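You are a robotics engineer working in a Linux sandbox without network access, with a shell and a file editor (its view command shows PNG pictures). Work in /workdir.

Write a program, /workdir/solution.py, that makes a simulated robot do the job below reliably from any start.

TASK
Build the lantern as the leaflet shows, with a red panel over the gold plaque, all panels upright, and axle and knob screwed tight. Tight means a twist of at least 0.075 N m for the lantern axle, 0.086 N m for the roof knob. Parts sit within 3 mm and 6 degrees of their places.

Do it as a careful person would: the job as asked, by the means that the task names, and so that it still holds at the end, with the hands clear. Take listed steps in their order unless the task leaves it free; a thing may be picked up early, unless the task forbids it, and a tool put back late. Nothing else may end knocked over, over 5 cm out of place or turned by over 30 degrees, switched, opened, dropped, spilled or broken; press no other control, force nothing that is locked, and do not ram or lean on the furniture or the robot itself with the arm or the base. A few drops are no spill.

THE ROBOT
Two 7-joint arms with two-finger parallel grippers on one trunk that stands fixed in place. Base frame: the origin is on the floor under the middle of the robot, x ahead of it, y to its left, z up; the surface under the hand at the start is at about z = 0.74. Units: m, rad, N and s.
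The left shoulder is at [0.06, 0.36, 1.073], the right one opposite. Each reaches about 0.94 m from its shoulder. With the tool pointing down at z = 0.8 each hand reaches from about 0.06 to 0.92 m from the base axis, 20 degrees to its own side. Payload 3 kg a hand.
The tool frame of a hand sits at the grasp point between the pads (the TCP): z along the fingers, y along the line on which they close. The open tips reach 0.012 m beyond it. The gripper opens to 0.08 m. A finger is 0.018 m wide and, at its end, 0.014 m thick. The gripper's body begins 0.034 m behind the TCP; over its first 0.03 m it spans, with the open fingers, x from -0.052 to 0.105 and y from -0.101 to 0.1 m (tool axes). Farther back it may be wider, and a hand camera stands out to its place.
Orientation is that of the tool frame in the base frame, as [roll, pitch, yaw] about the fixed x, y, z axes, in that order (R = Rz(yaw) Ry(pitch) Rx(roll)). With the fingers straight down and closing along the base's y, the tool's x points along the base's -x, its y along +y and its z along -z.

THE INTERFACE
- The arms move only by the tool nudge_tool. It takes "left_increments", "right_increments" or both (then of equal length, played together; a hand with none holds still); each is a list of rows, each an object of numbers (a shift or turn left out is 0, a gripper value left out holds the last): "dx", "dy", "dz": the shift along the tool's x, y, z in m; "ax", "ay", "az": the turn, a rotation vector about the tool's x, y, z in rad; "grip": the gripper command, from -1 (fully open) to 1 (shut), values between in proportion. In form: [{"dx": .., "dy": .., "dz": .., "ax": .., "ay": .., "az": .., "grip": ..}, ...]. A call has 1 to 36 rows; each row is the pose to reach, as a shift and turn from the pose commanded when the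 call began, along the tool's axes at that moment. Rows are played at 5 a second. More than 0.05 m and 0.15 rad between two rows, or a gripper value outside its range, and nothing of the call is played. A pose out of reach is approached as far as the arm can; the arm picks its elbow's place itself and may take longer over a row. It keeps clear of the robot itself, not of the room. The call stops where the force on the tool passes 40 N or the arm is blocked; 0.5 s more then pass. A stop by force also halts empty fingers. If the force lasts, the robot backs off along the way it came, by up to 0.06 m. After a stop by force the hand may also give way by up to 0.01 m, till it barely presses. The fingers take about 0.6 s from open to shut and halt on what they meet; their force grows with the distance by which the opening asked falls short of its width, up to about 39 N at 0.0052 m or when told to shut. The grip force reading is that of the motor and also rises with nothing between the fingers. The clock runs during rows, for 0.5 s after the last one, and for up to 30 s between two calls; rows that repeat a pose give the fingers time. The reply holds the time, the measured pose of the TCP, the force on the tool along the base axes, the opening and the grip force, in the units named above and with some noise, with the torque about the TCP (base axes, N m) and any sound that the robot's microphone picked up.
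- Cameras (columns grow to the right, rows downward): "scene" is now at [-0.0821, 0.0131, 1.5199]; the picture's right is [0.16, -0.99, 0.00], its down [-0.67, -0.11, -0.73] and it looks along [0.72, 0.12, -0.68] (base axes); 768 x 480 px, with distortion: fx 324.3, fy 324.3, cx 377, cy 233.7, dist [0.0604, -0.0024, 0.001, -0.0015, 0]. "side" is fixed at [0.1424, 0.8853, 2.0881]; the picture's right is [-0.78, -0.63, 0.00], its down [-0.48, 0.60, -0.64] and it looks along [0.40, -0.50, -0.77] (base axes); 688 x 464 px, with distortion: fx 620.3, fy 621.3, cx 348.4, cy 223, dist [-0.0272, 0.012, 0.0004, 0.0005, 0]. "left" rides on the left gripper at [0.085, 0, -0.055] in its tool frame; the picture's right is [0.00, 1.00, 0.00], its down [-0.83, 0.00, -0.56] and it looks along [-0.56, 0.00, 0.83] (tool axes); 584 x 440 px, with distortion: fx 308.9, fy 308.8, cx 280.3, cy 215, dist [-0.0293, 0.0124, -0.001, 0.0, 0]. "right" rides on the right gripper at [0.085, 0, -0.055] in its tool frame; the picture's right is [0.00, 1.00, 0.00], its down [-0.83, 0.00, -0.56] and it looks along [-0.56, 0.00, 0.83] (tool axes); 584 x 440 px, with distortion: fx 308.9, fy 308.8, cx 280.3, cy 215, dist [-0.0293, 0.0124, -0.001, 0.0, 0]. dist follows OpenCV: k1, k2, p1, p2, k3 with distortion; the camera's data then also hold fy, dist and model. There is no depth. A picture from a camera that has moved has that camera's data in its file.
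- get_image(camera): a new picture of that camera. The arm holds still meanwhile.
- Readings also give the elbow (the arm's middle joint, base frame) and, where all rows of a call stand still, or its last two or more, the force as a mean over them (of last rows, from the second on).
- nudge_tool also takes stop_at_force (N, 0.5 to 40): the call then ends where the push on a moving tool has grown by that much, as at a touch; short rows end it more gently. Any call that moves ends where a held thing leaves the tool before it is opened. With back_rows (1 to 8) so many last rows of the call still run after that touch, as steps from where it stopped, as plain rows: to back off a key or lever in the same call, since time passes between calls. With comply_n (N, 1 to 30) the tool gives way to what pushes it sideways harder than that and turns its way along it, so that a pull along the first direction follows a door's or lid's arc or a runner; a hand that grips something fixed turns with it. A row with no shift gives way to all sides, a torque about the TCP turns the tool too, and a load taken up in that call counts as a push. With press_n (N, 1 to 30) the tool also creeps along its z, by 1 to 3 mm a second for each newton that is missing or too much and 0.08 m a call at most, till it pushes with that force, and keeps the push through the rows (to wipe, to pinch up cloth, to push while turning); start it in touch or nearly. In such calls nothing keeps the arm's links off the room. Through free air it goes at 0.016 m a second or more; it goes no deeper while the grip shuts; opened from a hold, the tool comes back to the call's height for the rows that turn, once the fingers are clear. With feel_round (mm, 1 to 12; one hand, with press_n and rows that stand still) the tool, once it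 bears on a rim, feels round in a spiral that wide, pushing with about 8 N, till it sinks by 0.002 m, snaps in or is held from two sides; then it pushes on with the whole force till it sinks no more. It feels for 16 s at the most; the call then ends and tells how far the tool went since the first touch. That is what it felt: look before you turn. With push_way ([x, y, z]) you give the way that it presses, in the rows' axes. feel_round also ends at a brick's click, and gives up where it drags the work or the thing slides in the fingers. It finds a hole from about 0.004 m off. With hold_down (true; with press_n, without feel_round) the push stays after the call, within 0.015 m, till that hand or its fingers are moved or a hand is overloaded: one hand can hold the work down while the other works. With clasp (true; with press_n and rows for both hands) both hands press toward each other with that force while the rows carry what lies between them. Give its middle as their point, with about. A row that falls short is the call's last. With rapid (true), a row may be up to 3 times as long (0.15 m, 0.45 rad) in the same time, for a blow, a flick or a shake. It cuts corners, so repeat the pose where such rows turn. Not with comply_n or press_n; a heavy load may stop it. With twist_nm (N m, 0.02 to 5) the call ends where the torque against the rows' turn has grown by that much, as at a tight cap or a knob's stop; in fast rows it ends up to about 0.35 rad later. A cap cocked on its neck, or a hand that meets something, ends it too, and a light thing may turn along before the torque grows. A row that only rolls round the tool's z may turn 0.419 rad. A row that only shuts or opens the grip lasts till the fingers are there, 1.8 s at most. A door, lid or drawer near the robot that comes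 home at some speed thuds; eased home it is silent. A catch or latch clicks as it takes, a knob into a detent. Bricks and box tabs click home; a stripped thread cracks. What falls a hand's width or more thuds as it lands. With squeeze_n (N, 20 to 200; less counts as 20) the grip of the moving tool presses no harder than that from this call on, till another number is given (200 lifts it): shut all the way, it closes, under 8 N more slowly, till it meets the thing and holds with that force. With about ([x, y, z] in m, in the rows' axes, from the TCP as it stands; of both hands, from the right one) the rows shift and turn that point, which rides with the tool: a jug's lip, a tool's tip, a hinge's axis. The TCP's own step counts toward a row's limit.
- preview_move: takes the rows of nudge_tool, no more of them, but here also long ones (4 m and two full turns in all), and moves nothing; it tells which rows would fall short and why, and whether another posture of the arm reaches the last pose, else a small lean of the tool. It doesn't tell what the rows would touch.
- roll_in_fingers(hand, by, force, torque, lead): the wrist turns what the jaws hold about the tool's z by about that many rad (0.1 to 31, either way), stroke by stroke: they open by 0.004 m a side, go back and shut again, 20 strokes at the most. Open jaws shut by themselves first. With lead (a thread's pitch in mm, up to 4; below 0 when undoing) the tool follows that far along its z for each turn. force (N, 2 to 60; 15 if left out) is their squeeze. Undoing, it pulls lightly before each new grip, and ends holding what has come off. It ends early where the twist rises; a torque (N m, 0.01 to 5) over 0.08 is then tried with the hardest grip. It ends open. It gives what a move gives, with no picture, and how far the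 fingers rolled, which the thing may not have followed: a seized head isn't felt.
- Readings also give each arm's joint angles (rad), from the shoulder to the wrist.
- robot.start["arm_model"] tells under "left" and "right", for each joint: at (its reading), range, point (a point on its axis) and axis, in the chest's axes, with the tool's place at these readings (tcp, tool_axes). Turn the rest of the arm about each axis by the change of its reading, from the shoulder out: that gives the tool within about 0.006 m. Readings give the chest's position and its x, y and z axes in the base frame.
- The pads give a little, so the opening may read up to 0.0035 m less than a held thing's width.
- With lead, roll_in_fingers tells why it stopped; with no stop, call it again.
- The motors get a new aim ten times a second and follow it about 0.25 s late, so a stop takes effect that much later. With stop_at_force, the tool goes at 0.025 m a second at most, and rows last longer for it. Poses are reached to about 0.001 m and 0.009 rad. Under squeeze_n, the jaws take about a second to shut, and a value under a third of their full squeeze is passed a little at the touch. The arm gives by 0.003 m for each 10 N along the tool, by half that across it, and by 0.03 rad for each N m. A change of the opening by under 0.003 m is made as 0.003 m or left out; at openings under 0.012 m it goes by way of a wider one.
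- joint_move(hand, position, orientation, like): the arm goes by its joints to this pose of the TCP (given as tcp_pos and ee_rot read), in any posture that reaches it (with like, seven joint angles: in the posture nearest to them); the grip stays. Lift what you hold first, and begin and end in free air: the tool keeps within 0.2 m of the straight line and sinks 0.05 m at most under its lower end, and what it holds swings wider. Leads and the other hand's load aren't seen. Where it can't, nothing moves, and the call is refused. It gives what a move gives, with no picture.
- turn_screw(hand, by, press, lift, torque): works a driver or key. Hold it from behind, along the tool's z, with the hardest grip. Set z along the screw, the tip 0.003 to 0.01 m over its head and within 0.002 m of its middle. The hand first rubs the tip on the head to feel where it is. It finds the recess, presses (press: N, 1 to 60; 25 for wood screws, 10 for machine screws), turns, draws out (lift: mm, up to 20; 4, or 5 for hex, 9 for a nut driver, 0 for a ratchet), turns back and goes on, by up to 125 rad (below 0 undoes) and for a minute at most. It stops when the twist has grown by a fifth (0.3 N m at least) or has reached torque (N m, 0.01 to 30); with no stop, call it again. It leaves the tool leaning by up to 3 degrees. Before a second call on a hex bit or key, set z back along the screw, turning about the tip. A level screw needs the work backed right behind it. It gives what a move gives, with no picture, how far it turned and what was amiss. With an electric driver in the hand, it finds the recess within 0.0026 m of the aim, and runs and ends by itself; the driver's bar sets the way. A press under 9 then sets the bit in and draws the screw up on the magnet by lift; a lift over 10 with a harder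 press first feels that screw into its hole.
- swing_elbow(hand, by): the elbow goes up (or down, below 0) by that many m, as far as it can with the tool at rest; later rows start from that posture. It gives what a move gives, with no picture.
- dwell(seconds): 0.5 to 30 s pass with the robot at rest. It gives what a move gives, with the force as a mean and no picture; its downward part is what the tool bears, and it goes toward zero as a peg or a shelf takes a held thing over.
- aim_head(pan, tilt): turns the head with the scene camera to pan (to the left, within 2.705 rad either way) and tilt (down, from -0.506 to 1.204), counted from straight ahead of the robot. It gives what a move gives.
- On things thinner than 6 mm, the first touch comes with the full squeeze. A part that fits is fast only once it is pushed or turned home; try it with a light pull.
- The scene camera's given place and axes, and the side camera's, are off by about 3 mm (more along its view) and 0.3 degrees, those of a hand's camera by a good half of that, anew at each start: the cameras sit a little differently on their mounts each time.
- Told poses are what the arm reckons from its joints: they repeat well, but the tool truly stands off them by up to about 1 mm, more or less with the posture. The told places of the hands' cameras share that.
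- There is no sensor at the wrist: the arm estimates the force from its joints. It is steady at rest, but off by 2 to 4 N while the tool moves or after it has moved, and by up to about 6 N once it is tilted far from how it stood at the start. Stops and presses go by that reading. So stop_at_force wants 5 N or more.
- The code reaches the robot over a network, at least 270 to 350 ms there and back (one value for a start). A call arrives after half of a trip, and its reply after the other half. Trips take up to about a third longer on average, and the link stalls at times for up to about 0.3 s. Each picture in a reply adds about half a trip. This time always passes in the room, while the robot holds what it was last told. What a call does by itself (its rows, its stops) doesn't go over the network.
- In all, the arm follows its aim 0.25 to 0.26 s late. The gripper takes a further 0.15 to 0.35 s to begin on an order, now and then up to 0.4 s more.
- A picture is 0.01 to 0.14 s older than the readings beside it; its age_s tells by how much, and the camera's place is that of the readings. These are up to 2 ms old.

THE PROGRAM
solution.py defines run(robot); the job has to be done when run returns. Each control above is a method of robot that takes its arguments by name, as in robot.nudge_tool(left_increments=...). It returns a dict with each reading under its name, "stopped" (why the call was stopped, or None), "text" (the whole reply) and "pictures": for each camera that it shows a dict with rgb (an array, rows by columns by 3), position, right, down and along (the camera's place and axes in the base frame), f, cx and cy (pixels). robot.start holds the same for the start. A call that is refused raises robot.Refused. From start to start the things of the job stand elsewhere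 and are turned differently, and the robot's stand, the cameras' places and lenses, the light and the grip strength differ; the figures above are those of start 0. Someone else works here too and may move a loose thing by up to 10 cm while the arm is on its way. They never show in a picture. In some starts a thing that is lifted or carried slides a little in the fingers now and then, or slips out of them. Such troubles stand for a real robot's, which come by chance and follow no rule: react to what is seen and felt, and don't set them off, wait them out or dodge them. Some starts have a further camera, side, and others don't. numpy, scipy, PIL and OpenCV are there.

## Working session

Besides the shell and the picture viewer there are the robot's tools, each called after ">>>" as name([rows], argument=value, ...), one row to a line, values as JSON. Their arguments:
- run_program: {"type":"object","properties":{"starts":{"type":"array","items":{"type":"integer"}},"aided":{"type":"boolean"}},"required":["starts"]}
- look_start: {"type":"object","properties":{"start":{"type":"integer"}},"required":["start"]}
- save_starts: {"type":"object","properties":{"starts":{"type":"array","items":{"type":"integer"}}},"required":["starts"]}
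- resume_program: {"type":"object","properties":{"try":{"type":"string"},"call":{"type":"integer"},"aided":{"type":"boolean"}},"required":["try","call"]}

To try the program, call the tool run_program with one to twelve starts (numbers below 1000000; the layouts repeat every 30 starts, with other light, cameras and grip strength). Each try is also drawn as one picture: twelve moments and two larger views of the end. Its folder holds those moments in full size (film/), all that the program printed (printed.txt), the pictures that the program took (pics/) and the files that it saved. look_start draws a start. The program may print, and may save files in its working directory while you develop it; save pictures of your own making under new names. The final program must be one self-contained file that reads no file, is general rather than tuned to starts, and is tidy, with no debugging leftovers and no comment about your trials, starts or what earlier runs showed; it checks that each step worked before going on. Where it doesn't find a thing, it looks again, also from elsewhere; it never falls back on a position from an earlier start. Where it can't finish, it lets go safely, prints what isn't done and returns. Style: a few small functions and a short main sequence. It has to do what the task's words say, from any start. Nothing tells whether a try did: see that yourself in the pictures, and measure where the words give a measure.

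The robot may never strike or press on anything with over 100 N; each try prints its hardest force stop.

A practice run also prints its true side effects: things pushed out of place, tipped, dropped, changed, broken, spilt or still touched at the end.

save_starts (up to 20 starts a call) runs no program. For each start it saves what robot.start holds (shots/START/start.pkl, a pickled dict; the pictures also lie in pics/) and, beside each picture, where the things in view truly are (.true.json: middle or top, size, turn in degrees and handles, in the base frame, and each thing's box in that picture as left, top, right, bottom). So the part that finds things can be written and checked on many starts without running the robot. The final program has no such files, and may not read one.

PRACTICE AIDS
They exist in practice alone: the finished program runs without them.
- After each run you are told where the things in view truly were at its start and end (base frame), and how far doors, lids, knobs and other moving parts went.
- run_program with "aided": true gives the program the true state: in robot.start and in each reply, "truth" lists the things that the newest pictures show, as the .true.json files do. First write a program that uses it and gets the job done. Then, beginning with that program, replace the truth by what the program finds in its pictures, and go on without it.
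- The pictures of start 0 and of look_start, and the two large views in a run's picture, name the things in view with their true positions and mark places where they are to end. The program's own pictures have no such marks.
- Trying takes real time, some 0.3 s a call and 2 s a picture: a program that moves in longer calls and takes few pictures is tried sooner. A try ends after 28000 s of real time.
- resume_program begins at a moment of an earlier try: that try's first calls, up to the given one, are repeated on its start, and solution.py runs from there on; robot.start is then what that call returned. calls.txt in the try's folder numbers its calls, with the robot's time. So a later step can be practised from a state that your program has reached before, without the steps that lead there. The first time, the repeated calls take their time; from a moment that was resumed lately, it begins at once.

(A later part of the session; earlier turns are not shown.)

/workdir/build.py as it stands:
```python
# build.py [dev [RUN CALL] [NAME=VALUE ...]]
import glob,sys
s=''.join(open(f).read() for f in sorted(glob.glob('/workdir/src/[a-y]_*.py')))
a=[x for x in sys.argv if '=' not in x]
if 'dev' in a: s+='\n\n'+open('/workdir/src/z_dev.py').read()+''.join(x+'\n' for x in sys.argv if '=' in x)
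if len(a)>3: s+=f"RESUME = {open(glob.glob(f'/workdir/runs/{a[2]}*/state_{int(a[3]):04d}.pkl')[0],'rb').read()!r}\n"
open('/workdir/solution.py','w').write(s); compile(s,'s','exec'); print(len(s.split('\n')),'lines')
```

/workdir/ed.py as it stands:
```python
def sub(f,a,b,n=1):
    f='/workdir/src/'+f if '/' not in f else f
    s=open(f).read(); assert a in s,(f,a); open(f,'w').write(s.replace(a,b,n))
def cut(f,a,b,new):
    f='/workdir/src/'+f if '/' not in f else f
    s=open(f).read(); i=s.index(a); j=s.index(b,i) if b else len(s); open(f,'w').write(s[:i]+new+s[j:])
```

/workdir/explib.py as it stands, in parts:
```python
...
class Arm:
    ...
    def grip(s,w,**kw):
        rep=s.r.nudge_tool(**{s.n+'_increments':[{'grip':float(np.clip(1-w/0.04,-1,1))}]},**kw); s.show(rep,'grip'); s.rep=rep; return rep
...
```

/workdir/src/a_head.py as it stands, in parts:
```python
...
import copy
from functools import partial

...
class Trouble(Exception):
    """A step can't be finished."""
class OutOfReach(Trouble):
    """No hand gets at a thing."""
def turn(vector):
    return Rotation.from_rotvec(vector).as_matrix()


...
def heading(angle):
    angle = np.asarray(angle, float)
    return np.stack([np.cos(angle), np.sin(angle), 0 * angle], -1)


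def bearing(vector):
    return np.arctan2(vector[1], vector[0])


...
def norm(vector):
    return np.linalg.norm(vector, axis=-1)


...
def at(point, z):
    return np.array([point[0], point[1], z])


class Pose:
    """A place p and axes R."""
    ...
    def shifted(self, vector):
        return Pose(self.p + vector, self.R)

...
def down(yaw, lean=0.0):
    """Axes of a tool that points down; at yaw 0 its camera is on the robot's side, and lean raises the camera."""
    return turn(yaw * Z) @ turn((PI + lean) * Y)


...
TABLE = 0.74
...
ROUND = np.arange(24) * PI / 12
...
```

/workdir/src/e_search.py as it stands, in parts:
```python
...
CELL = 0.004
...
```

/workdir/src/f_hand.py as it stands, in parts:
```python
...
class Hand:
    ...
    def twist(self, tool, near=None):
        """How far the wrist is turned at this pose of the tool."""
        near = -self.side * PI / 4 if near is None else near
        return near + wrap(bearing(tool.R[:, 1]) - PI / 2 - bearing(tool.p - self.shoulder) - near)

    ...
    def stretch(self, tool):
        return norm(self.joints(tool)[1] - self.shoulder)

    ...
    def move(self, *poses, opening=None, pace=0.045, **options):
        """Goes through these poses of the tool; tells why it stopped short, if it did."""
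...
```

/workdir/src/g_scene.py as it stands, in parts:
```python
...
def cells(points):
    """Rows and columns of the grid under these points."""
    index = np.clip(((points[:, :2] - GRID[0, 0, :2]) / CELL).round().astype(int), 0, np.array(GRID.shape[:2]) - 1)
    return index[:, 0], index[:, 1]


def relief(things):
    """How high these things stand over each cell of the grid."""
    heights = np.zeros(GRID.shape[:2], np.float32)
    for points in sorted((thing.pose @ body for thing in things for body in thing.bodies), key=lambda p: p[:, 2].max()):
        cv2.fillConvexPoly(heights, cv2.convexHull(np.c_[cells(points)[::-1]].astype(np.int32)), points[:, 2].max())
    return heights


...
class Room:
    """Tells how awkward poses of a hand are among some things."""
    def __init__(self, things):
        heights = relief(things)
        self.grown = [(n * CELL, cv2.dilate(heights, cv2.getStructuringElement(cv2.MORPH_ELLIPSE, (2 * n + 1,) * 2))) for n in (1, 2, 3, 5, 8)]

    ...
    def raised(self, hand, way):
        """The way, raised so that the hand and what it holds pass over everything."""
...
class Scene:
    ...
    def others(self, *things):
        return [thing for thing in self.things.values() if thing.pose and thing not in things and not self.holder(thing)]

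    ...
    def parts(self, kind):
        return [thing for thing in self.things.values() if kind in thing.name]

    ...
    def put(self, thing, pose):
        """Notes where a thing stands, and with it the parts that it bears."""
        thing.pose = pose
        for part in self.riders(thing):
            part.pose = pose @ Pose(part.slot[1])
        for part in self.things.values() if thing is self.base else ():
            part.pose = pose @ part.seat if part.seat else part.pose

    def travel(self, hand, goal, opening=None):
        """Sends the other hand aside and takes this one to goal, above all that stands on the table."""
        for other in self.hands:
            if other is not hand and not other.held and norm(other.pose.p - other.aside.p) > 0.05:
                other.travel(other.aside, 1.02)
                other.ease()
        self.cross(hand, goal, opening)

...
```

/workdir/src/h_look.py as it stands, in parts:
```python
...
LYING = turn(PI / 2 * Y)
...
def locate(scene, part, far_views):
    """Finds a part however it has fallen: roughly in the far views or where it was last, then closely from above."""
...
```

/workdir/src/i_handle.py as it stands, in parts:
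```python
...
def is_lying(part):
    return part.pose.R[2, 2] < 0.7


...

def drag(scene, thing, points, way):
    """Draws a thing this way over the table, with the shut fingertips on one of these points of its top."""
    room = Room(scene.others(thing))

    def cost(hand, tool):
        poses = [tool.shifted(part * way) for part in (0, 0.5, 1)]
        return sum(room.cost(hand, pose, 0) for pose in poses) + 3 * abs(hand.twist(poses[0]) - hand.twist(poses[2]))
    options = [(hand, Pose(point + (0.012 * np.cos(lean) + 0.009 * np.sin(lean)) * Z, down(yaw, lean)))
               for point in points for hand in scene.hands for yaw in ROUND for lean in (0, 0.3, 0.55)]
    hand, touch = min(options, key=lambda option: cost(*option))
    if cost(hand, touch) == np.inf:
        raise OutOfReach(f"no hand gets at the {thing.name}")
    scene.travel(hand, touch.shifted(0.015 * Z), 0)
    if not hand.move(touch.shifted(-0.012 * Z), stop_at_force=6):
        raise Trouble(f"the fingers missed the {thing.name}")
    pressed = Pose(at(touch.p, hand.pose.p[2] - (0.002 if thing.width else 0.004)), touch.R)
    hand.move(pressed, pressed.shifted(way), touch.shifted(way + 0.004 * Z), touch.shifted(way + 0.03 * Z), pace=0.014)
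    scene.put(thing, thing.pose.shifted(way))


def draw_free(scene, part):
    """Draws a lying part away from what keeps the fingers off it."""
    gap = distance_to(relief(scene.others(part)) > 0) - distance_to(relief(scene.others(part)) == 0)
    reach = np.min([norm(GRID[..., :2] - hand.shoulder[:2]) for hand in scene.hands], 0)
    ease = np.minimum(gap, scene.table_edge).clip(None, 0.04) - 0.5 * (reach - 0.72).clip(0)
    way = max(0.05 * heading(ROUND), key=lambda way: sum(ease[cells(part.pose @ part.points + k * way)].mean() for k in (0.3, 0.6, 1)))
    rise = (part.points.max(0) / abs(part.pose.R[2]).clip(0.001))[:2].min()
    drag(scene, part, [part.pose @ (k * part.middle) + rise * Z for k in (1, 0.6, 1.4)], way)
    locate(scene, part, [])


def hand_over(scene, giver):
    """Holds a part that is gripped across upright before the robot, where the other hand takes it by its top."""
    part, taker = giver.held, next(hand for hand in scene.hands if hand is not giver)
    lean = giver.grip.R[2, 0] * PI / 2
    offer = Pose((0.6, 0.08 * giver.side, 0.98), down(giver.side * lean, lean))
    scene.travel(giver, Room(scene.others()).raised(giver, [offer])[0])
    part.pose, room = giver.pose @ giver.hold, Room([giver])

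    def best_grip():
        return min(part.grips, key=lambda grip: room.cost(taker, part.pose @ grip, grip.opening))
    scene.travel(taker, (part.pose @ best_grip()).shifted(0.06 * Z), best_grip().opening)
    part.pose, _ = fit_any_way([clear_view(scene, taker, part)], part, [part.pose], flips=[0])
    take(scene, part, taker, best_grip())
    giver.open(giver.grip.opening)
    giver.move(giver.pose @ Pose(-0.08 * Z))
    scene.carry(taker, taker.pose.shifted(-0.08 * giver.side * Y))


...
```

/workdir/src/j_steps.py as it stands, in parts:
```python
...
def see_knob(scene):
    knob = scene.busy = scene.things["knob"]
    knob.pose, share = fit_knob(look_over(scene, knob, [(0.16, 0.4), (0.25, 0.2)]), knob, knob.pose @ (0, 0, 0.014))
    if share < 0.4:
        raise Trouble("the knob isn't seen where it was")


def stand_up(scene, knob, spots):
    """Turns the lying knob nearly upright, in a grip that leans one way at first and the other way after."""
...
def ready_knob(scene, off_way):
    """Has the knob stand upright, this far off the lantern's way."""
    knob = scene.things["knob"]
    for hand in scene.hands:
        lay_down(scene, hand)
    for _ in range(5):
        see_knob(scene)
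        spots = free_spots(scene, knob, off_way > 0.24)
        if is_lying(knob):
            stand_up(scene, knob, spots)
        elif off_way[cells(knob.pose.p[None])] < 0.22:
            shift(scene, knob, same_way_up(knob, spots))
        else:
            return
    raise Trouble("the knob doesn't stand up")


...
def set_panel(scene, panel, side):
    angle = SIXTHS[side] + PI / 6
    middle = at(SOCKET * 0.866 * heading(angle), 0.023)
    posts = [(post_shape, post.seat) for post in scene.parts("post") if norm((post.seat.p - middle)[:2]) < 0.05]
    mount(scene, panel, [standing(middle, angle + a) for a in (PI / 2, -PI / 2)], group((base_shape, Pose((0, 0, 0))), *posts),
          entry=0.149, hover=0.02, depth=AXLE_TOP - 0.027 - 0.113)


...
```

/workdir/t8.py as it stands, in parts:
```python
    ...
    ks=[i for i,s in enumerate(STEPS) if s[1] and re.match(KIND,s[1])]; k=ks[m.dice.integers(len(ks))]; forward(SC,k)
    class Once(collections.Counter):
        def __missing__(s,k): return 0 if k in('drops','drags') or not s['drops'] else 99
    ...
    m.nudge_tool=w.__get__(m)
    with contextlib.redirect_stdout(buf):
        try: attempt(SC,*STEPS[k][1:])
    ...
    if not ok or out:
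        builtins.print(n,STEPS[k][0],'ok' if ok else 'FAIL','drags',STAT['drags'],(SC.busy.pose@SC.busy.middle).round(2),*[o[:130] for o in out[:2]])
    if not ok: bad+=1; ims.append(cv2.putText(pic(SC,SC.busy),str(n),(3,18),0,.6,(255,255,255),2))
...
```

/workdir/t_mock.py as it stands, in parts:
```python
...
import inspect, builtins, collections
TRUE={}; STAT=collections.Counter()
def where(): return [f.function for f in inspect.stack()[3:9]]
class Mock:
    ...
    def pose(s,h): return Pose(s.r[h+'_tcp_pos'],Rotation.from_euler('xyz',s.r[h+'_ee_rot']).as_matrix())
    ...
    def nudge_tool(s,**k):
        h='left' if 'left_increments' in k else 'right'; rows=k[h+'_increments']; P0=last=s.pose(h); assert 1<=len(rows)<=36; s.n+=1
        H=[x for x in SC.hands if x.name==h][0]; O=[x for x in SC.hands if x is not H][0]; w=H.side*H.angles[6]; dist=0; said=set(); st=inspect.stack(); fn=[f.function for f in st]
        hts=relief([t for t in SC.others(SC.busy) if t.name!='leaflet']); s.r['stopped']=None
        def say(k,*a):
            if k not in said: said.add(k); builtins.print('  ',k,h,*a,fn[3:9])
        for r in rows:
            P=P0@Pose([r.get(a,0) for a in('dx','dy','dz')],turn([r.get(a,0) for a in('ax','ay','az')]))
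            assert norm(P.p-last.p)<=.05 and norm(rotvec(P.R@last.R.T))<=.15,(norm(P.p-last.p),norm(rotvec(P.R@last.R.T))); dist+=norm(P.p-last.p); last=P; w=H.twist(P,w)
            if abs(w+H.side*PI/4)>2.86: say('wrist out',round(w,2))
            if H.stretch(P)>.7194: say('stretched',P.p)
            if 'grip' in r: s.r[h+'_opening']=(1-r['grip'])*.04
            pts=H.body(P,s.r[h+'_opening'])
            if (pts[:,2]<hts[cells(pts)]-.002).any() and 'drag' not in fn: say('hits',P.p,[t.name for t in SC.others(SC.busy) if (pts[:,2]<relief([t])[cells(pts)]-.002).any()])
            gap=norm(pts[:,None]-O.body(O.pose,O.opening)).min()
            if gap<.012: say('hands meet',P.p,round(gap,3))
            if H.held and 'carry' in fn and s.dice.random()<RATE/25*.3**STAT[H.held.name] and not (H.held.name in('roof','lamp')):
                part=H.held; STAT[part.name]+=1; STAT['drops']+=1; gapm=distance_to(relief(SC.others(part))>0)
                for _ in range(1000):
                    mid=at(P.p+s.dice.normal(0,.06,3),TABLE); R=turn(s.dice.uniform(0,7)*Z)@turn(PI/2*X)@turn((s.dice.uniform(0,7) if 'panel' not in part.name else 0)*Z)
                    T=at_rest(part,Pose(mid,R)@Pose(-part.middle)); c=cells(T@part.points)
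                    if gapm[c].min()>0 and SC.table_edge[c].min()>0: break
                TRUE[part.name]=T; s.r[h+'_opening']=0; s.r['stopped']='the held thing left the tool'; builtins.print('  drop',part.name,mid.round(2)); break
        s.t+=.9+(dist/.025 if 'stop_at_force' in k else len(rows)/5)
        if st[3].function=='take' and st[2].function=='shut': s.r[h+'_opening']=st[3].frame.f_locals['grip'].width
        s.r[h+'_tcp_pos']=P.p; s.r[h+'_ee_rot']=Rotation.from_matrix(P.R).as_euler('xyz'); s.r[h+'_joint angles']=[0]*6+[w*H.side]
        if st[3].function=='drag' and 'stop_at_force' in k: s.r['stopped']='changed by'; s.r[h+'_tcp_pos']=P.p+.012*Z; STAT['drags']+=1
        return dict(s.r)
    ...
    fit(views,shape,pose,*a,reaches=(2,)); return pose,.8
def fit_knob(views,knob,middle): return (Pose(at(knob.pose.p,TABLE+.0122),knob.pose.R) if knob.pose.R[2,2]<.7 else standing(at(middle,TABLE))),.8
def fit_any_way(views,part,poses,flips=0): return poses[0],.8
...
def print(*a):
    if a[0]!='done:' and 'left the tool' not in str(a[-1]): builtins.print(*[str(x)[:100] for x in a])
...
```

```bash
cd /workdir && python - <<'E'
from ed import *
sub('./t_mock.py',"s.dice.random()<RATE/25*.3**STAT[H.held.name] and","s.dice.random()<RATE/25*.3**STAT[H.held.name] and STAT['drops']<MOST and")
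sub('./t_mock.py',"TRUE={};","MOST=99; TRUE={};")
cut('./t8.py',"    class Once","    with contextlib","    import io,contextlib; buf=io.StringIO(); ok=True; MOST=1\n")
sub('./t8.py','RATE=4','RATE=2')
sub('./t8.py',"for o in out[:2]","for o in out[:1]")
E
(timeout 560 python t8.py knob $(seq 0 29) > tmp/m1.txt 2>&1 & timeout 560 python t8.py 'red|yellow' $(seq 0 39) > tmp/m2.txt 2>&1; wait); tail -n 14 tmp/m1.txt tmp/m2.txt | cut -c1-200
```

```text
==> tmp/m1.txt <==
16 knob FAIL drags 0 [ 0.62 -0.25  0.75] trouble: no hand gets at the knob
17 knob FAIL drags 0 [0.66 0.45 0.75] trouble: no hand gets at the knob
18 knob FAIL drags 0 [0.7  0.12 0.75] trouble: no hand gets at the knob
19 knob FAIL drags 0 [0.63 0.26 0.75] trouble: no hand gets at the knob
20 knob FAIL drags 0 [0.53 0.36 0.75] trouble: no hand gets at the knob
21 knob FAIL drags 0 [0.7  0.27 0.75] trouble: no hand gets at the knob
22 knob FAIL drags 0 [0.75 0.38 0.75] trouble: no hand gets at the knob
24 knob FAIL drags 0 [0.54 0.48 0.75] trouble: no hand gets at the knob
25 knob FAIL drags 0 [0.55 0.36 0.75] trouble: no hand gets at the knob
26 knob FAIL drags 0 [0.81 0.52 0.75]    stretched left [0.8126 0.5089 0.885 ] ['follow', 'travel', 'cross', 'travel', 'look_over', 'locate']
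27 knob FAIL drags 0 [0.52 0.37 0.75] trouble: no hand gets at the knob
28 knob FAIL drags 0 [0.73 0.51 0.75] trouble: no hand gets at the knob
29 knob FAIL drags 0 [0.67 0.58 0.75] trouble: no hand gets at the knob
knob fails 27 of 30 drags 0

==> tmp/m2.txt <==
1 red panel on side 5 ok drags 1 [0.6  0.04 0.82]    stretched right [ 0.8266 -0.2007  0.885 ] ['follow', 'travel', 'cross', 'travel', 'look_over', 'locate']
6 red panel on side 5 FAIL drags 0 [ 0.95 -0.19  0.74] trouble: no hand gets at the red panel 3
18 yellow panel on side 6 FAIL drags 0 [ 1.   -0.27  0.74] trouble: no hand gets at the yellow panel 3
21 red panel on side 3 FAIL drags 3 [ 0.72 -0.15  0.74] trouble: no hand gets at the red panel 2
22 yellow panel on side 4 FAIL drags 3 [ 0.79 -0.42  0.74]    stretched right [ 0.8234 -0.2956  0.916 ] ['follow', 'travel', 'cross', 'travel', 'look_over', 'locate']
27 red panel on side 1 FAIL drags 0 [ 0.8  -0.07  0.74]    stretched right [ 0.7707 -0.0774  0.934 ] ['follow', 'travel', 'cross', 'travel', 'look_over', 'locate']
29 yellow panel on side 6 FAIL drags 0 [ 0.96 -0.23  0.74] trouble: no hand gets at the yellow panel 3
33 yellow panel on side 6 ok drags 1 [ 0.6  -0.06  0.82]    stretched right [ 0.8255 -0.3068  0.885 ] ['follow', 'travel', 'cross', 'travel', 'look_over', 'locate']
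35 red panel on side 1 FAIL drags 0 [ 0.6  -0.09  0.74] trouble: no hand gets at the red panel 1
37 red panel on side 1 FAIL drags 3 [ 0.55 -0.16  0.74] trouble: no hand gets at the red panel 1
red|yellow fails 8 of 40 drags 19
```

```bash
cd /workdir && python - <<'E'
from ed import *
sub('./t_mock.py',"Pose(at(knob.pose.p,TABLE+.0122),knob.pose.R) if","Pose(at(knob.pose.p,TABLE+.0122),turn(bearing(knob.pose.R[:,2])*Z)@LYING) if")
sub('./t_mock.py',"if H.stretch(P)>.7194:","if H.stretch(P)>.7194 and 'look_over' not in fn:")
E
(timeout 560 python t8.py knob $(seq 0 29) > tmp/m1.txt 2>&1 & timeout 560 python t8.py 'post|drum|axle' $(seq 0 39) > tmp/m2.txt 2>&1; wait); tail -n 14 tmp/m1.txt tmp/m2.txt | cut -c1-200; python - <<'E'
import cv2,numpy as np,glob
ims=[cv2.imread(f) for f in sorted(glob.glob('/workdir/tmp/f_*.png'))]; cv2.imwrite('/workdir/tmp/a.png',np.vstack(ims)); print([i.shape for i in ims])
E
```

```text
==> tmp/m1.txt <==
8 knob FAIL drags 0 [0.72 0.17 0.75] trouble: no hand gets at the knob
18 knob FAIL drags 0 [0.7  0.12 0.75] trouble: no hand gets at the knob
22 knob FAIL drags 0 [0.75 0.38 0.75] trouble: no hand gets at the knob
25 knob FAIL drags 0 [0.55 0.36 0.75] trouble: no hand gets at the knob
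knob fails 4 of 30 drags 0

==> tmp/m2.txt <==
6 post in socket 2 ok drags 0 [ 0.59 -0.08  0.82]    hits left [0.6  0.16 0.98] ['post 1'] ['hand_over', 'take_for', 'mount', 'set_post', 'attempt', '<module>']
9 post in socket 2 FAIL drags 0 [0.63 0.17 0.75] trouble: no hand gets at the post 2
11 drum ok drags 0 [ 0.63 -0.    0.84]    hits left [0.6  0.16 0.98] ['post 1'] ['hand_over', 'take_for', 'mount', 'thread_on', 'attempt', '<module>']
19 post in socket 3 FAIL drags 0 [0.82 0.36 0.75] trouble: no hand gets at the post 1
21 post in socket 1 FAIL drags 3 [0.51 0.21 0.75] trouble: no hand gets at the post 3
35 axle FAIL drags 3 [0.66 0.24 0.75] trouble: no hand gets at the axle
38 drum ok drags 0 [ 0.62 -0.01  0.84]    hits left [0.6  0.16 0.98] ['post 1'] ['hand_over', 'take_for', 'mount', 'thread_on', 'attempt', '<module>']
post|drum|axle fails 4 of 40 drags 17
[(540, 1644, 3), (540, 1644, 3), (810, 1644, 3)]
```

View /workdir/tmp/a.png

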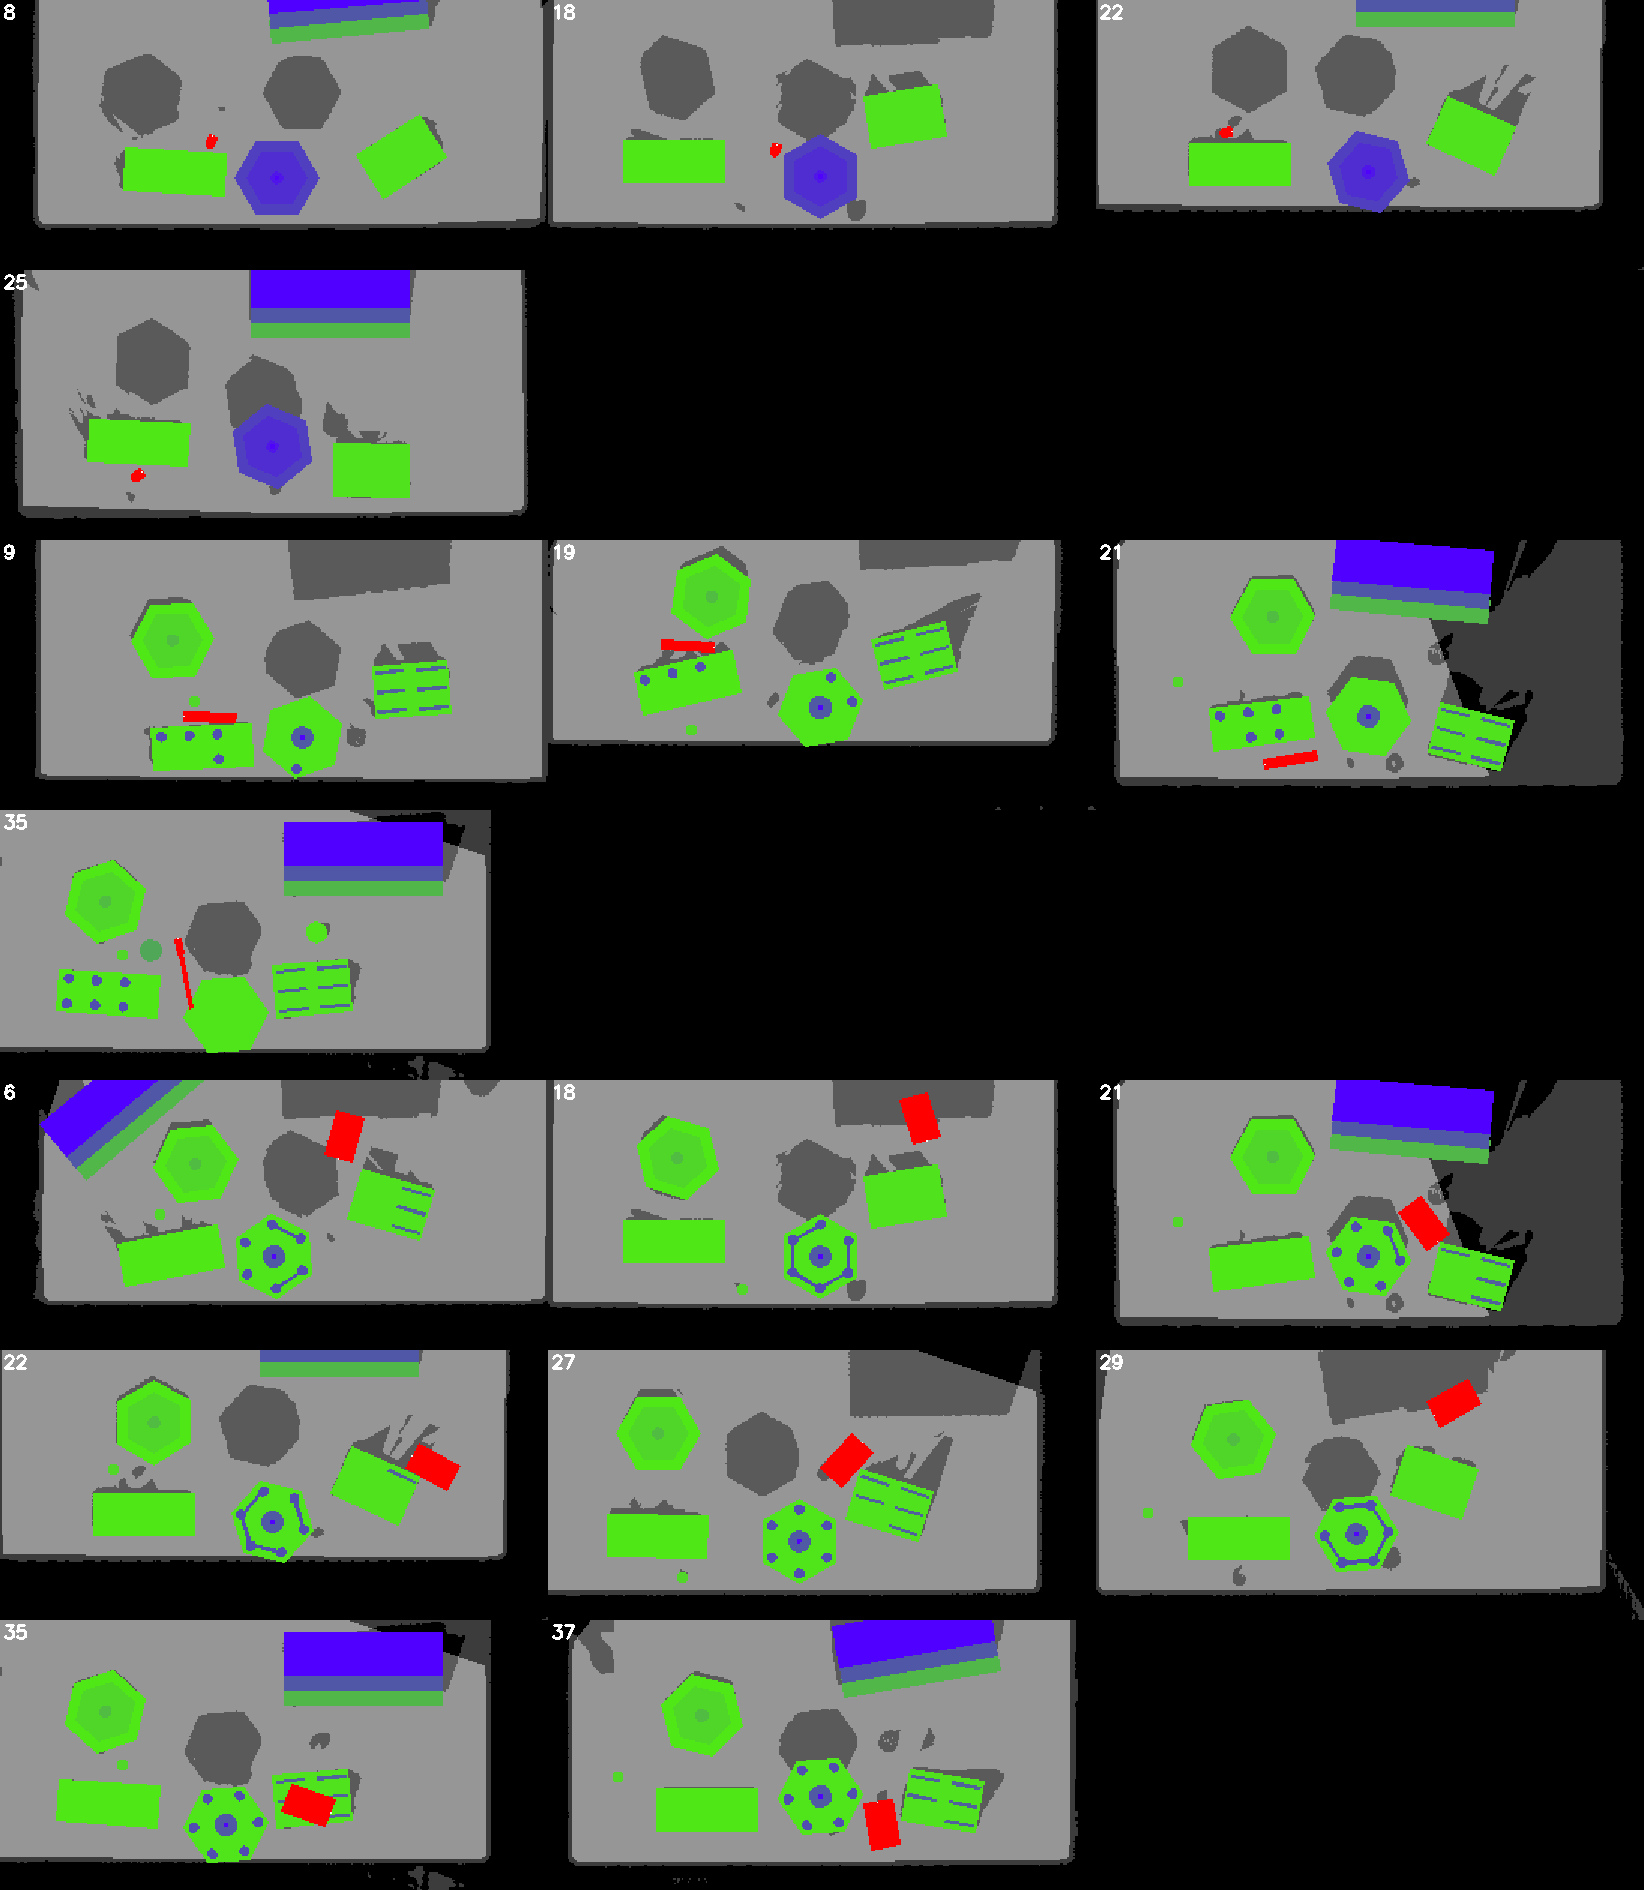

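```bash
cd /workdir && python - <<'E'
from ed import *
cut('i_handle.py','def drag(','def hand_over','''def drag(scene, thing, points, way):
    """Draws a thing this way over the table, with the shut fingertips on one of these points of its top."""
    room = Room(scene.others(thing))

    def cost(hand, tool):
        poses = [tool.shifted(part * way) for part in (0, 0.25, 0.5, 0.75, 1)]
        return 0.6 * sum(room.cost(hand, pose, 0) for pose in poses) + 3 * abs(hand.twist(poses[0]) - hand.twist(poses[-1]))
    options = [(hand, Pose(point + (0.012 * np.cos(lean) + 0.009 * abs(np.sin(lean))) * Z, down(yaw, lean)))
               for point in points for hand in scene.hands for yaw in ROUND for lean in (0, 0.3, -0.3, 0.55, 0.8)]
    hand, touch = min(options, key=lambda option: cost(*option))
    if cost(hand, touch) == np.inf:
        raise OutOfReach(f"no hand gets at the {thing.name}")
    scene.travel(hand, touch.shifted(0.015 * Z), 0)
    if not hand.move(touch.shifted(-0.012 * Z), stop_at_force=6):
        raise Trouble(f"the fingers missed the {thing.name}")
    pressed = Pose(at(touch.p, hand.pose.p[2] - (0.002 if thing.width else 0.004)), touch.R)
    hand.move(pressed, pressed.shifted(way), pressed.shifted(way + 0.008 * Z), pressed.shifted(way + 0.035 * Z), pace=0.014)
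    scene.put(thing, thing.pose.shifted(way))


def draw_free(scene, part):
    """Draws a lying part a short way, to where the fingers get round it."""
    room, points = Room(scene.others(part)), part.pose @ part.points
    grips = [grip for grip in part.lying_grips if (part.pose @ grip).R[2, 2] < -0.9]
    rise = (part.points.max(0) / abs(part.pose.R[2]).clip(0.001))[:2].min()

    def blocked(way):
        under = cells(points + way)
        return np.mean((room.heights[under] > points[:, 2] + 0.002) | (scene.table_edge[under] == 0))

    def handy(way):
        return any(room.cost(hand, (part.pose @ grip).shifted(way + 0.001 * Z), grip.opening + 0.016) < 15 for hand in scene.hands for grip in grips)
    for way in (length * heading(a) for length in (0.03, 0.05, 0.08, 0.11, 0.15, 0.2) for a in ROUND):
        if max(blocked(k * way) for k in np.linspace(0.1, 1, 10)) <= blocked(0 * Z) + 0.01 and handy(way):
            with suppress(OutOfReach):
                drag(scene, part, [part.pose @ (k * part.middle) + rise * Z for k in (1, 0.6, 1.4, 0.3, 1.7)], way)
                return locate(scene, part, [])
    raise OutOfReach(f"no hand gets at the {part.name}")


''')
sub('a_head.py','from functools','from contextlib import suppress\nfrom functools')
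sub('g_scene.py','''        heights = relief(things)
        self.grown = [(n * CELL, cv2.dilate(heights,''','''        self.heights = relief(things)
        self.grown = [(n * CELL, cv2.dilate(self.heights,''')
sub('i_handle.py','''    scene.travel(giver, Room(scene.others()).raised(giver, [offer])[0])
''','''    back = Pose(-0.08 * Z)
    scene.travel(giver, Room(scene.others()).raised(giver, [offer, offer @ back])[0])
''')
sub('i_handle.py','giver.move(giver.pose @ Pose(-0.08 * Z))','giver.move(giver.pose @ back)')
sub('j_steps.py','''        if is_lying(knob):
            stand_up(scene, knob, spots)
''','''        if is_lying(knob):
            try:
                stand_up(scene, knob, spots)
            except OutOfReach:
                draw_free(scene, knob)
''')
sub('j_steps.py','''    for _ in range(5):
        see_knob(scene)''','''    for _ in range(7):
        see_knob(scene)''')
sub('j_steps.py','''for post in scene.parts("post") if norm(''','''for post in scene.parts("post") if post.seat and norm(''')
E
rm tmp/f_*.png; (timeout 560 python t8.py knob 8 18 22 25 > tmp/m1.txt 2>&1;  timeout 560 python t8.py 'red|yellow' 6 18 21 22 27 29 35 37 1 33 >> tmp/m1.txt 2>&1 ) & timeout 560 python t8.py 'post|drum|axle' $(seq 0 39) > tmp/m2.txt 2>&1; wait; tail -n 14 tmp/m1.txt tmp/m2.txt | cut -c1-200
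```

```text
==> tmp/m1.txt <==
knob fails 0 of 4 drags 4
18 yellow panel on side 6 FAIL drags 0 [ 1.   -0.27  0.74] trouble: no hand gets at the yellow panel 3
27 red panel on side 1 ok drags 1 [0.65 0.09 0.82]    stretched right [ 0.7711 -0.0179  0.934 ] ['follow', 'travel', 'cross', 'travel', 'take', 'take_for']
29 yellow panel on side 6 FAIL drags 0 [ 0.96 -0.23  0.74] trouble: no hand gets at the yellow panel 3
35 red panel on side 1 FAIL drags 0 [ 0.6  -0.09  0.74] trouble: no hand gets at the red panel 1
red|yellow fails 3 of 10 drags 7

==> tmp/m2.txt <==
19 post in socket 3 ok drags 1 [0.72 0.06 0.82]    stretched left [0.8314 0.4706 0.932 ] ['follow', 'travel', 'cross', 'travel', 'take', 'take_for']
36 post in socket 2 FAIL drags 1 [0.55 0.19 0.75] trouble: no hand gets at the post 2
post|drum|axle fails 1 of 40 drags 16
```

```bash
cd /workdir
python build.py dev "DROPS={'post':2,'red':1}" "ONLY='finding the parts|reach|socket 1|socket 2|red panel on side 1'"
```

```text
1572 lines
```

>>> run_program(starts=[70,71,72,73], aided=true)

```text
start 70: the program ran to its end; ended at 710 s after 278 calls; force stops 0; side effects: lantern post3 on the floor; picture: runs/027_start70/film.png
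truly, at the start (base frame, m): lantern base middle [0.79, 0.015, 0.759], turned 2.0 degrees; ring lamp middle [0.627, 0.119, 0.75], turned 85.0 degrees; carp drum middle [0.612, 0.028, 0.775], turned -162.0 degrees; grooved post middle [0.568, 0.482, 0.817], turned 0.0 degrees; grooved post middle [0.567, 0.407, 0.817], turned 0.0 degrees; grooved post middle [0.567, 0.332, 0.817], turned 0.0 degrees; grooved post middle [0.634, 0.482, 0.817], turned 0.0 degrees; grooved post middle [0.633, 0.407, 0.817], turned 0.0 degrees; grooved post middle [0.633, 0.332, 0.817], turned 0.0 degrees; red silk panel middle [0.65, -0.221, 0.809], turned -55.0 degrees; yellow silk panel middle [0.713, -0.311, 0.809], turned -55.0 degrees; red silk panel middle [0.692, -0.191, 0.809], turned -55.0 degrees; yellow silk panel middle [0.755, -0.281, 0.809], turned -55.0 degrees; red silk panel middle [0.735, -0.161, 0.809], turned -55.0 degrees; yellow silk panel middle [0.794, -0.254, 0.809], turned -55.0 degrees; lantern roof middle [0.857, 0.324, 0.767], turned 123.0 degrees
truly, at the end (base frame, m): lantern base middle [0.632, -0.002, 0.759], turned 2.0 degrees; ring lamp middle [0.672, 0.606, 0.75], turned 174.0 degrees; carp drum middle [0.512, 0.153, 0.775], turned -162.0 degrees; grooved post middle [0.592, -0.072, 0.82], turned -117.0 degrees; grooved post middle [0.677, -0.069, 0.82], turned -58.0 degrees; grooved post middle [0.737, 0.121, 0.012], turned -68.0 degrees; grooved post middle [0.632, 0.49, 0.817], turned -5.0 degrees; grooved post middle [0.626, 0.416, 0.817], turned -5.0 degrees; grooved post middle [0.62, 0.341, 0.817], turned -5.0 degrees; red silk panel middle [0.634, -0.07, 0.825], turned -177.0 degrees; yellow silk panel middle [0.714, -0.31, 0.809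], turned -55.0 degrees; red silk panel middle [0.693, -0.19, 0.809], turned -55.0 degrees; yellow silk panel middle [0.757, -0.28, 0.809], turned -55.0 degrees; red silk panel middle [0.736, -0.16, 0.809], turned -55.0 degrees; yellow silk panel middle [0.794, -0.254, 0.809], turned -55.0 degrees; lantern roof middle [0.857, 0.324, 0.767], turned 123.0 degrees
[44 108s] trouble: the left hand doesn't reach [0.54 0.63 0.81]
[102] DROP post 1 [0.698 0.094 0.793]
[104 273s] trouble: injected drop
[154] DROP post 1 [0.601 0.    0.957]
[156 406s] trouble: injected drop
[219] DROP red panel 1 [ 0.608 -0.18   0.807]
[221 565s] trouble: injected drop
end at call 278 time 709.3

start 71: the program ran to its end; ended at 544 s after 209 calls; force stops 0; side effects: none; picture: runs/027_start71/film.png
truly, at the start (base frame, m): lantern base middle [0.831, -0.043, 0.759], turned -90.0 degrees; ring lamp middle [0.672, -0.159, 0.75], turned -22.0 degrees; carp drum middle [0.639, -0.033, 0.775], turned 87.0 degrees; grooved post middle [0.582, 0.389, 0.817], turned 7.0 degrees; grooved post middle [0.591, 0.315, 0.817], turned 7.0 degrees; grooved post middle [0.6, 0.24, 0.817], turned 7.0 degrees; grooved post middle [0.648, 0.397, 0.817], turned 7.0 degrees; grooved post middle [0.657, 0.322, 0.817], turned 7.0 degrees; grooved post middle [0.666, 0.248, 0.817], turned 7.0 degrees; red silk panel middle [0.668, -0.303, 0.809], turned -91.0 degrees; yellow silk panel middle [0.666, -0.413, 0.809], turned -91.0 degrees; red silk panel middle [0.72, -0.304, 0.809], turned -91.0 degrees; yellow silk panel middle [0.718, -0.414, 0.809], turned -91.0 degrees; red silk panel middle [0.772, -0.305, 0.809], turned -91.0 degrees; yellow silk panel middle [0.765, -0.415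, 0.809], turned -91.0 degrees; lantern roof middle [0.87, 0.205, 0.767], turned -96.0 degrees
truly, at the end (base frame, m): lantern base middle [0.624, -0.003, 0.759], turned -89.0 degrees; ring lamp middle [0.565, -0.386, 0.75], turned -83.0 degrees; carp drum middle [0.591, -0.635, 0.775], turned 28.0 degrees; grooved post middle [0.777, 0.109, 0.752], turned 71.0 degrees; grooved post middle [0.591, 0.315, 0.817], turned 7.0 degrees; grooved post middle [0.6, 0.24, 0.817], turned 7.0 degrees; grooved post middle [0.648, 0.397, 0.817], turned 7.0 degrees; grooved post middle [0.657, 0.322, 0.817], turned 7.0 degrees; grooved post middle [0.666, 0.248, 0.817], turned 7.0 degrees; red silk panel middle [0.668, -0.303, 0.809], turned -91.0 degrees; yellow silk panel middle [0.666, -0.413, 0.809], turned -91.0 degrees; red silk panel middle [0.72, -0.304, 0.809], turned -91.0 degrees; yellow silk panel middle [0.718, -0.414, 0.809], turned -91.0 degrees; red silk panel middle [0.772, -0.305, 0.809], turned -91.0 degrees; yellow silk panel middle [0.765, -0.415, 0.809], turned -91.0 degrees; lantern roof middle [0.87, 0.205, 0.767], turned -96.0 degrees
[56] DROP post 3 [0.665 0.263 0.916]
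[58 138s] trouble: injected drop
[93] DROP post 3 [0.64  0.028 0.871]
[95 240s] trouble: injected drop
[123 313s] trouble: the left hand doesn't reach [0.79 0.1  0.88]
[154 400s] trouble: the left hand stopped in row 2 (left hand): the arm was blocked (hand on something outside); the commanded pos
[180 466s] trouble: the left hand doesn't reach [0.79 0.1  0.88]
[207 537s] trouble: the left hand doesn't reach [0.79 0.1  0.88]
[207 537s] Stopped: no success in 6 tries. Not done: post in socket 1, post in socket 2, red panel on side 1
end at call 209 time 544.3

start 72: the program ran to its end; ended at 300 s after 122 calls; force stops 0; side effects: none; picture: runs/027_start72/film.png
truly, at the start (base frame, m): lantern base middle [0.804, -0.029, 0.759], turned 89.0 degrees; ring lamp middle [0.5, 0.246, 0.75], turned -15.0 degrees; carp drum middle [0.615, -0.12, 0.775], turned 84.0 degrees; grooved post middle [0.588, 0.42, 0.817], turned -4.0 degrees; grooved post middle [0.582, 0.345, 0.817], turned -4.0 degrees; grooved post middle [0.576, 0.27, 0.817], turned -4.0 degrees; grooved post middle [0.653, 0.415, 0.817], turned -4.0 degrees; grooved post middle [0.648, 0.34, 0.817], turned -4.0 degrees; grooved post middle [0.642, 0.266, 0.817], turned -4.0 degrees; red silk panel middle [0.668, -0.298, 0.809], turned -75.0 degrees; yellow silk panel middle [0.696, -0.404, 0.809], turned -75.0 degrees; red silk panel middle [0.718, -0.285, 0.809], turned -75.0 degrees; yellow silk panel middle [0.746, -0.391, 0.809], turned -75.0 degrees; red silk panel middle [0.769, -0.272, 0.809], turned -75.0 degrees; yellow silk panel middle [0.792, -0.379, 0.809], turned -75.0 degrees; lantern roof middle [0.896, 0.302, 0.767], turned 106.0 degrees
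truly, at the end (base frame, m): lantern base middle [0.636, -0.001, 0.759], turned 89.0 degrees; ring lamp middle [0.5, 0.246, 0.75], turned -15.0 degrees; carp drum middle [0.556, -0.387, 0.775], turned 54.0 degrees; grooved post middle [0.588, 0.42, 0.817], turned -4.0 degrees; grooved post middle [0.57, -0.117, 0.767], turned -42.0 degrees; grooved post middle [0.705, -0.045, 0.82], turned -30.0 degrees; grooved post middle [0.653, 0.415, 0.817], turned -4.0 degrees; grooved post middle [0.648, 0.34, 0.817], turned -4.0 degrees; grooved post middle [0.642, 0.266, 0.817], turned -4.0 degrees; red silk panel middle [0.668, -0.298, 0.809], turned -75.0 degrees; yellow silk panel middle [0.696, -0.404, 0.809], turned -75.0 degrees; red silk panel middle [0.718, -0.285, 0.809], turned -75.0 degrees; yellow silk panel middle [0.746, -0.391, 0.809], turned -75.0 degrees; red silk panel middle [0.769, -0.272, 0.809], turned -75.0 degrees; yellow silk panel middle [0.792, -0.379, 0.809], turned -75.0 degrees; lantern roof middle [0.896, 0.302, 0.767], turned 106.0 degrees
[59] DROP post 2 [0.55  0.162 0.838]
[61 135s] trouble: injected drop
[106] DROP post 2 [0.626 0.085 0.974]
[108 279s] trouble: injected drop
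[112 288s] trouble: the left hand doesn't reach [0.42 0.5  1.12]
[115 291s] trouble: the left hand doesn't reach [0.42 0.5  1.12]
[118 295s] trouble: the left hand doesn't reach [0.42 0.5  1.12]
[121 298s] trouble: the left hand doesn't reach [0.42 0.5  1.12]
[121 298s] Stopped: no success in 6 tries. Not done: post in socket 2, red panel on side 1
[122 300s] The hands aren't clear: the left hand doesn't reach [0.42 0.5  1.12]
end at call 122 time 299.7

start 73: the program ran to its end; ended at 599 s after 207 calls; force stops 0; side effects: none; picture: runs/027_start73/film.png
truly, at the start (base frame, m): lantern base middle [0.807, 0.041, 0.759], turned -101.0 degrees; ring lamp middle [0.678, 0.262, 0.75], turned -105.0 degrees; carp drum middle [0.63, 0.086, 0.775], turned 114.0 degrees; grooved post middle [0.526, 0.456, 0.817], turned 1.0 degrees; grooved post middle [0.527, 0.381, 0.817], turned 1.0 degrees; grooved post middle [0.528, 0.306, 0.817], turned 1.0 degrees; grooved post middle [0.592, 0.457, 0.817], turned 1.0 degrees; grooved post middle [0.593, 0.382, 0.817], turned 1.0 degrees; grooved post middle [0.594, 0.307, 0.817], turned 1.0 degrees; red silk panel middle [0.583, -0.202, 0.809], turned -89.0 degrees; yellow silk panel middle [0.585, -0.312, 0.809], turned -89.0 degrees; red silk panel middle [0.635, -0.201, 0.809], turned -89.0 degrees; yellow silk panel middle [0.637, -0.311, 0.809], turned -89.0 degrees; red silk panel middle [0.687, -0.2, 0.809], turned -89.0 degrees; yellow silk panel middle [0.684, -0.31, 0.809], turned -89.0 degrees; lantern roof middle [0.88, 0.314, 0.767], turned -177.0 degrees
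truly, at the end (base frame, m): lantern base middle [0.625, 0.004, 0.759], turned -100.0 degrees; ring lamp middle [0.678, 0.262, 0.75], turned -105.0 degrees; carp drum middle [0.607, 0.597, 0.775], turned 174.0 degrees; grooved post middle [0.56, 0.276, 0.774], turned -2.0 degrees; grooved post middle [0.521, 0.35, 0.817], turned -1.0 degrees; grooved post middle [0.501, 0.263, 0.818], turned -1.0 degrees; grooved post middle [0.587, 0.424, 0.817], turned -1.0 degrees; grooved post middle [0.586, 0.349, 0.817], turned -1.0 degrees; grooved post middle [0.586, 0.274, 0.817], turned -1.0 degrees; red silk panel middle [0.583, -0.202, 0.809], turned -89.0 degrees; yellow silk panel middle [0.585, -0.312, 0.809], turned -89.0 degrees; red silk panel middle [0.635, -0.201, 0.809], turned -89.0 degrees; yellow silk panel middle [0.637, -0.311, 0.809], turned -89.0 degrees; red silk panel middle [0.687, -0.2, 0.809], turned -89.0 degrees; yellow silk panel middle [0.684, -0.31, 0.809], turned -89.0 degrees; lantern roof middle [0.88, 0.314, 0.767], turned -177.0 degrees
[49] DROP post 3 [0.556 0.429 0.917]
[51 132s] trouble: injected drop
[78 195s] trouble: no hand gets at the post 3
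[106 277s] trouble: no hand gets at the post 3
[143 395s] trouble: the post 3 can't be found
[169 465s] trouble: no hand gets at the post 3
[205 583s] trouble: the post 3 can't be found
[205 583s] Stopped: no success in 6 tries. Not done: post in socket 1, post in socket 2, red panel on side 1
end at call 207 time 598.8
```

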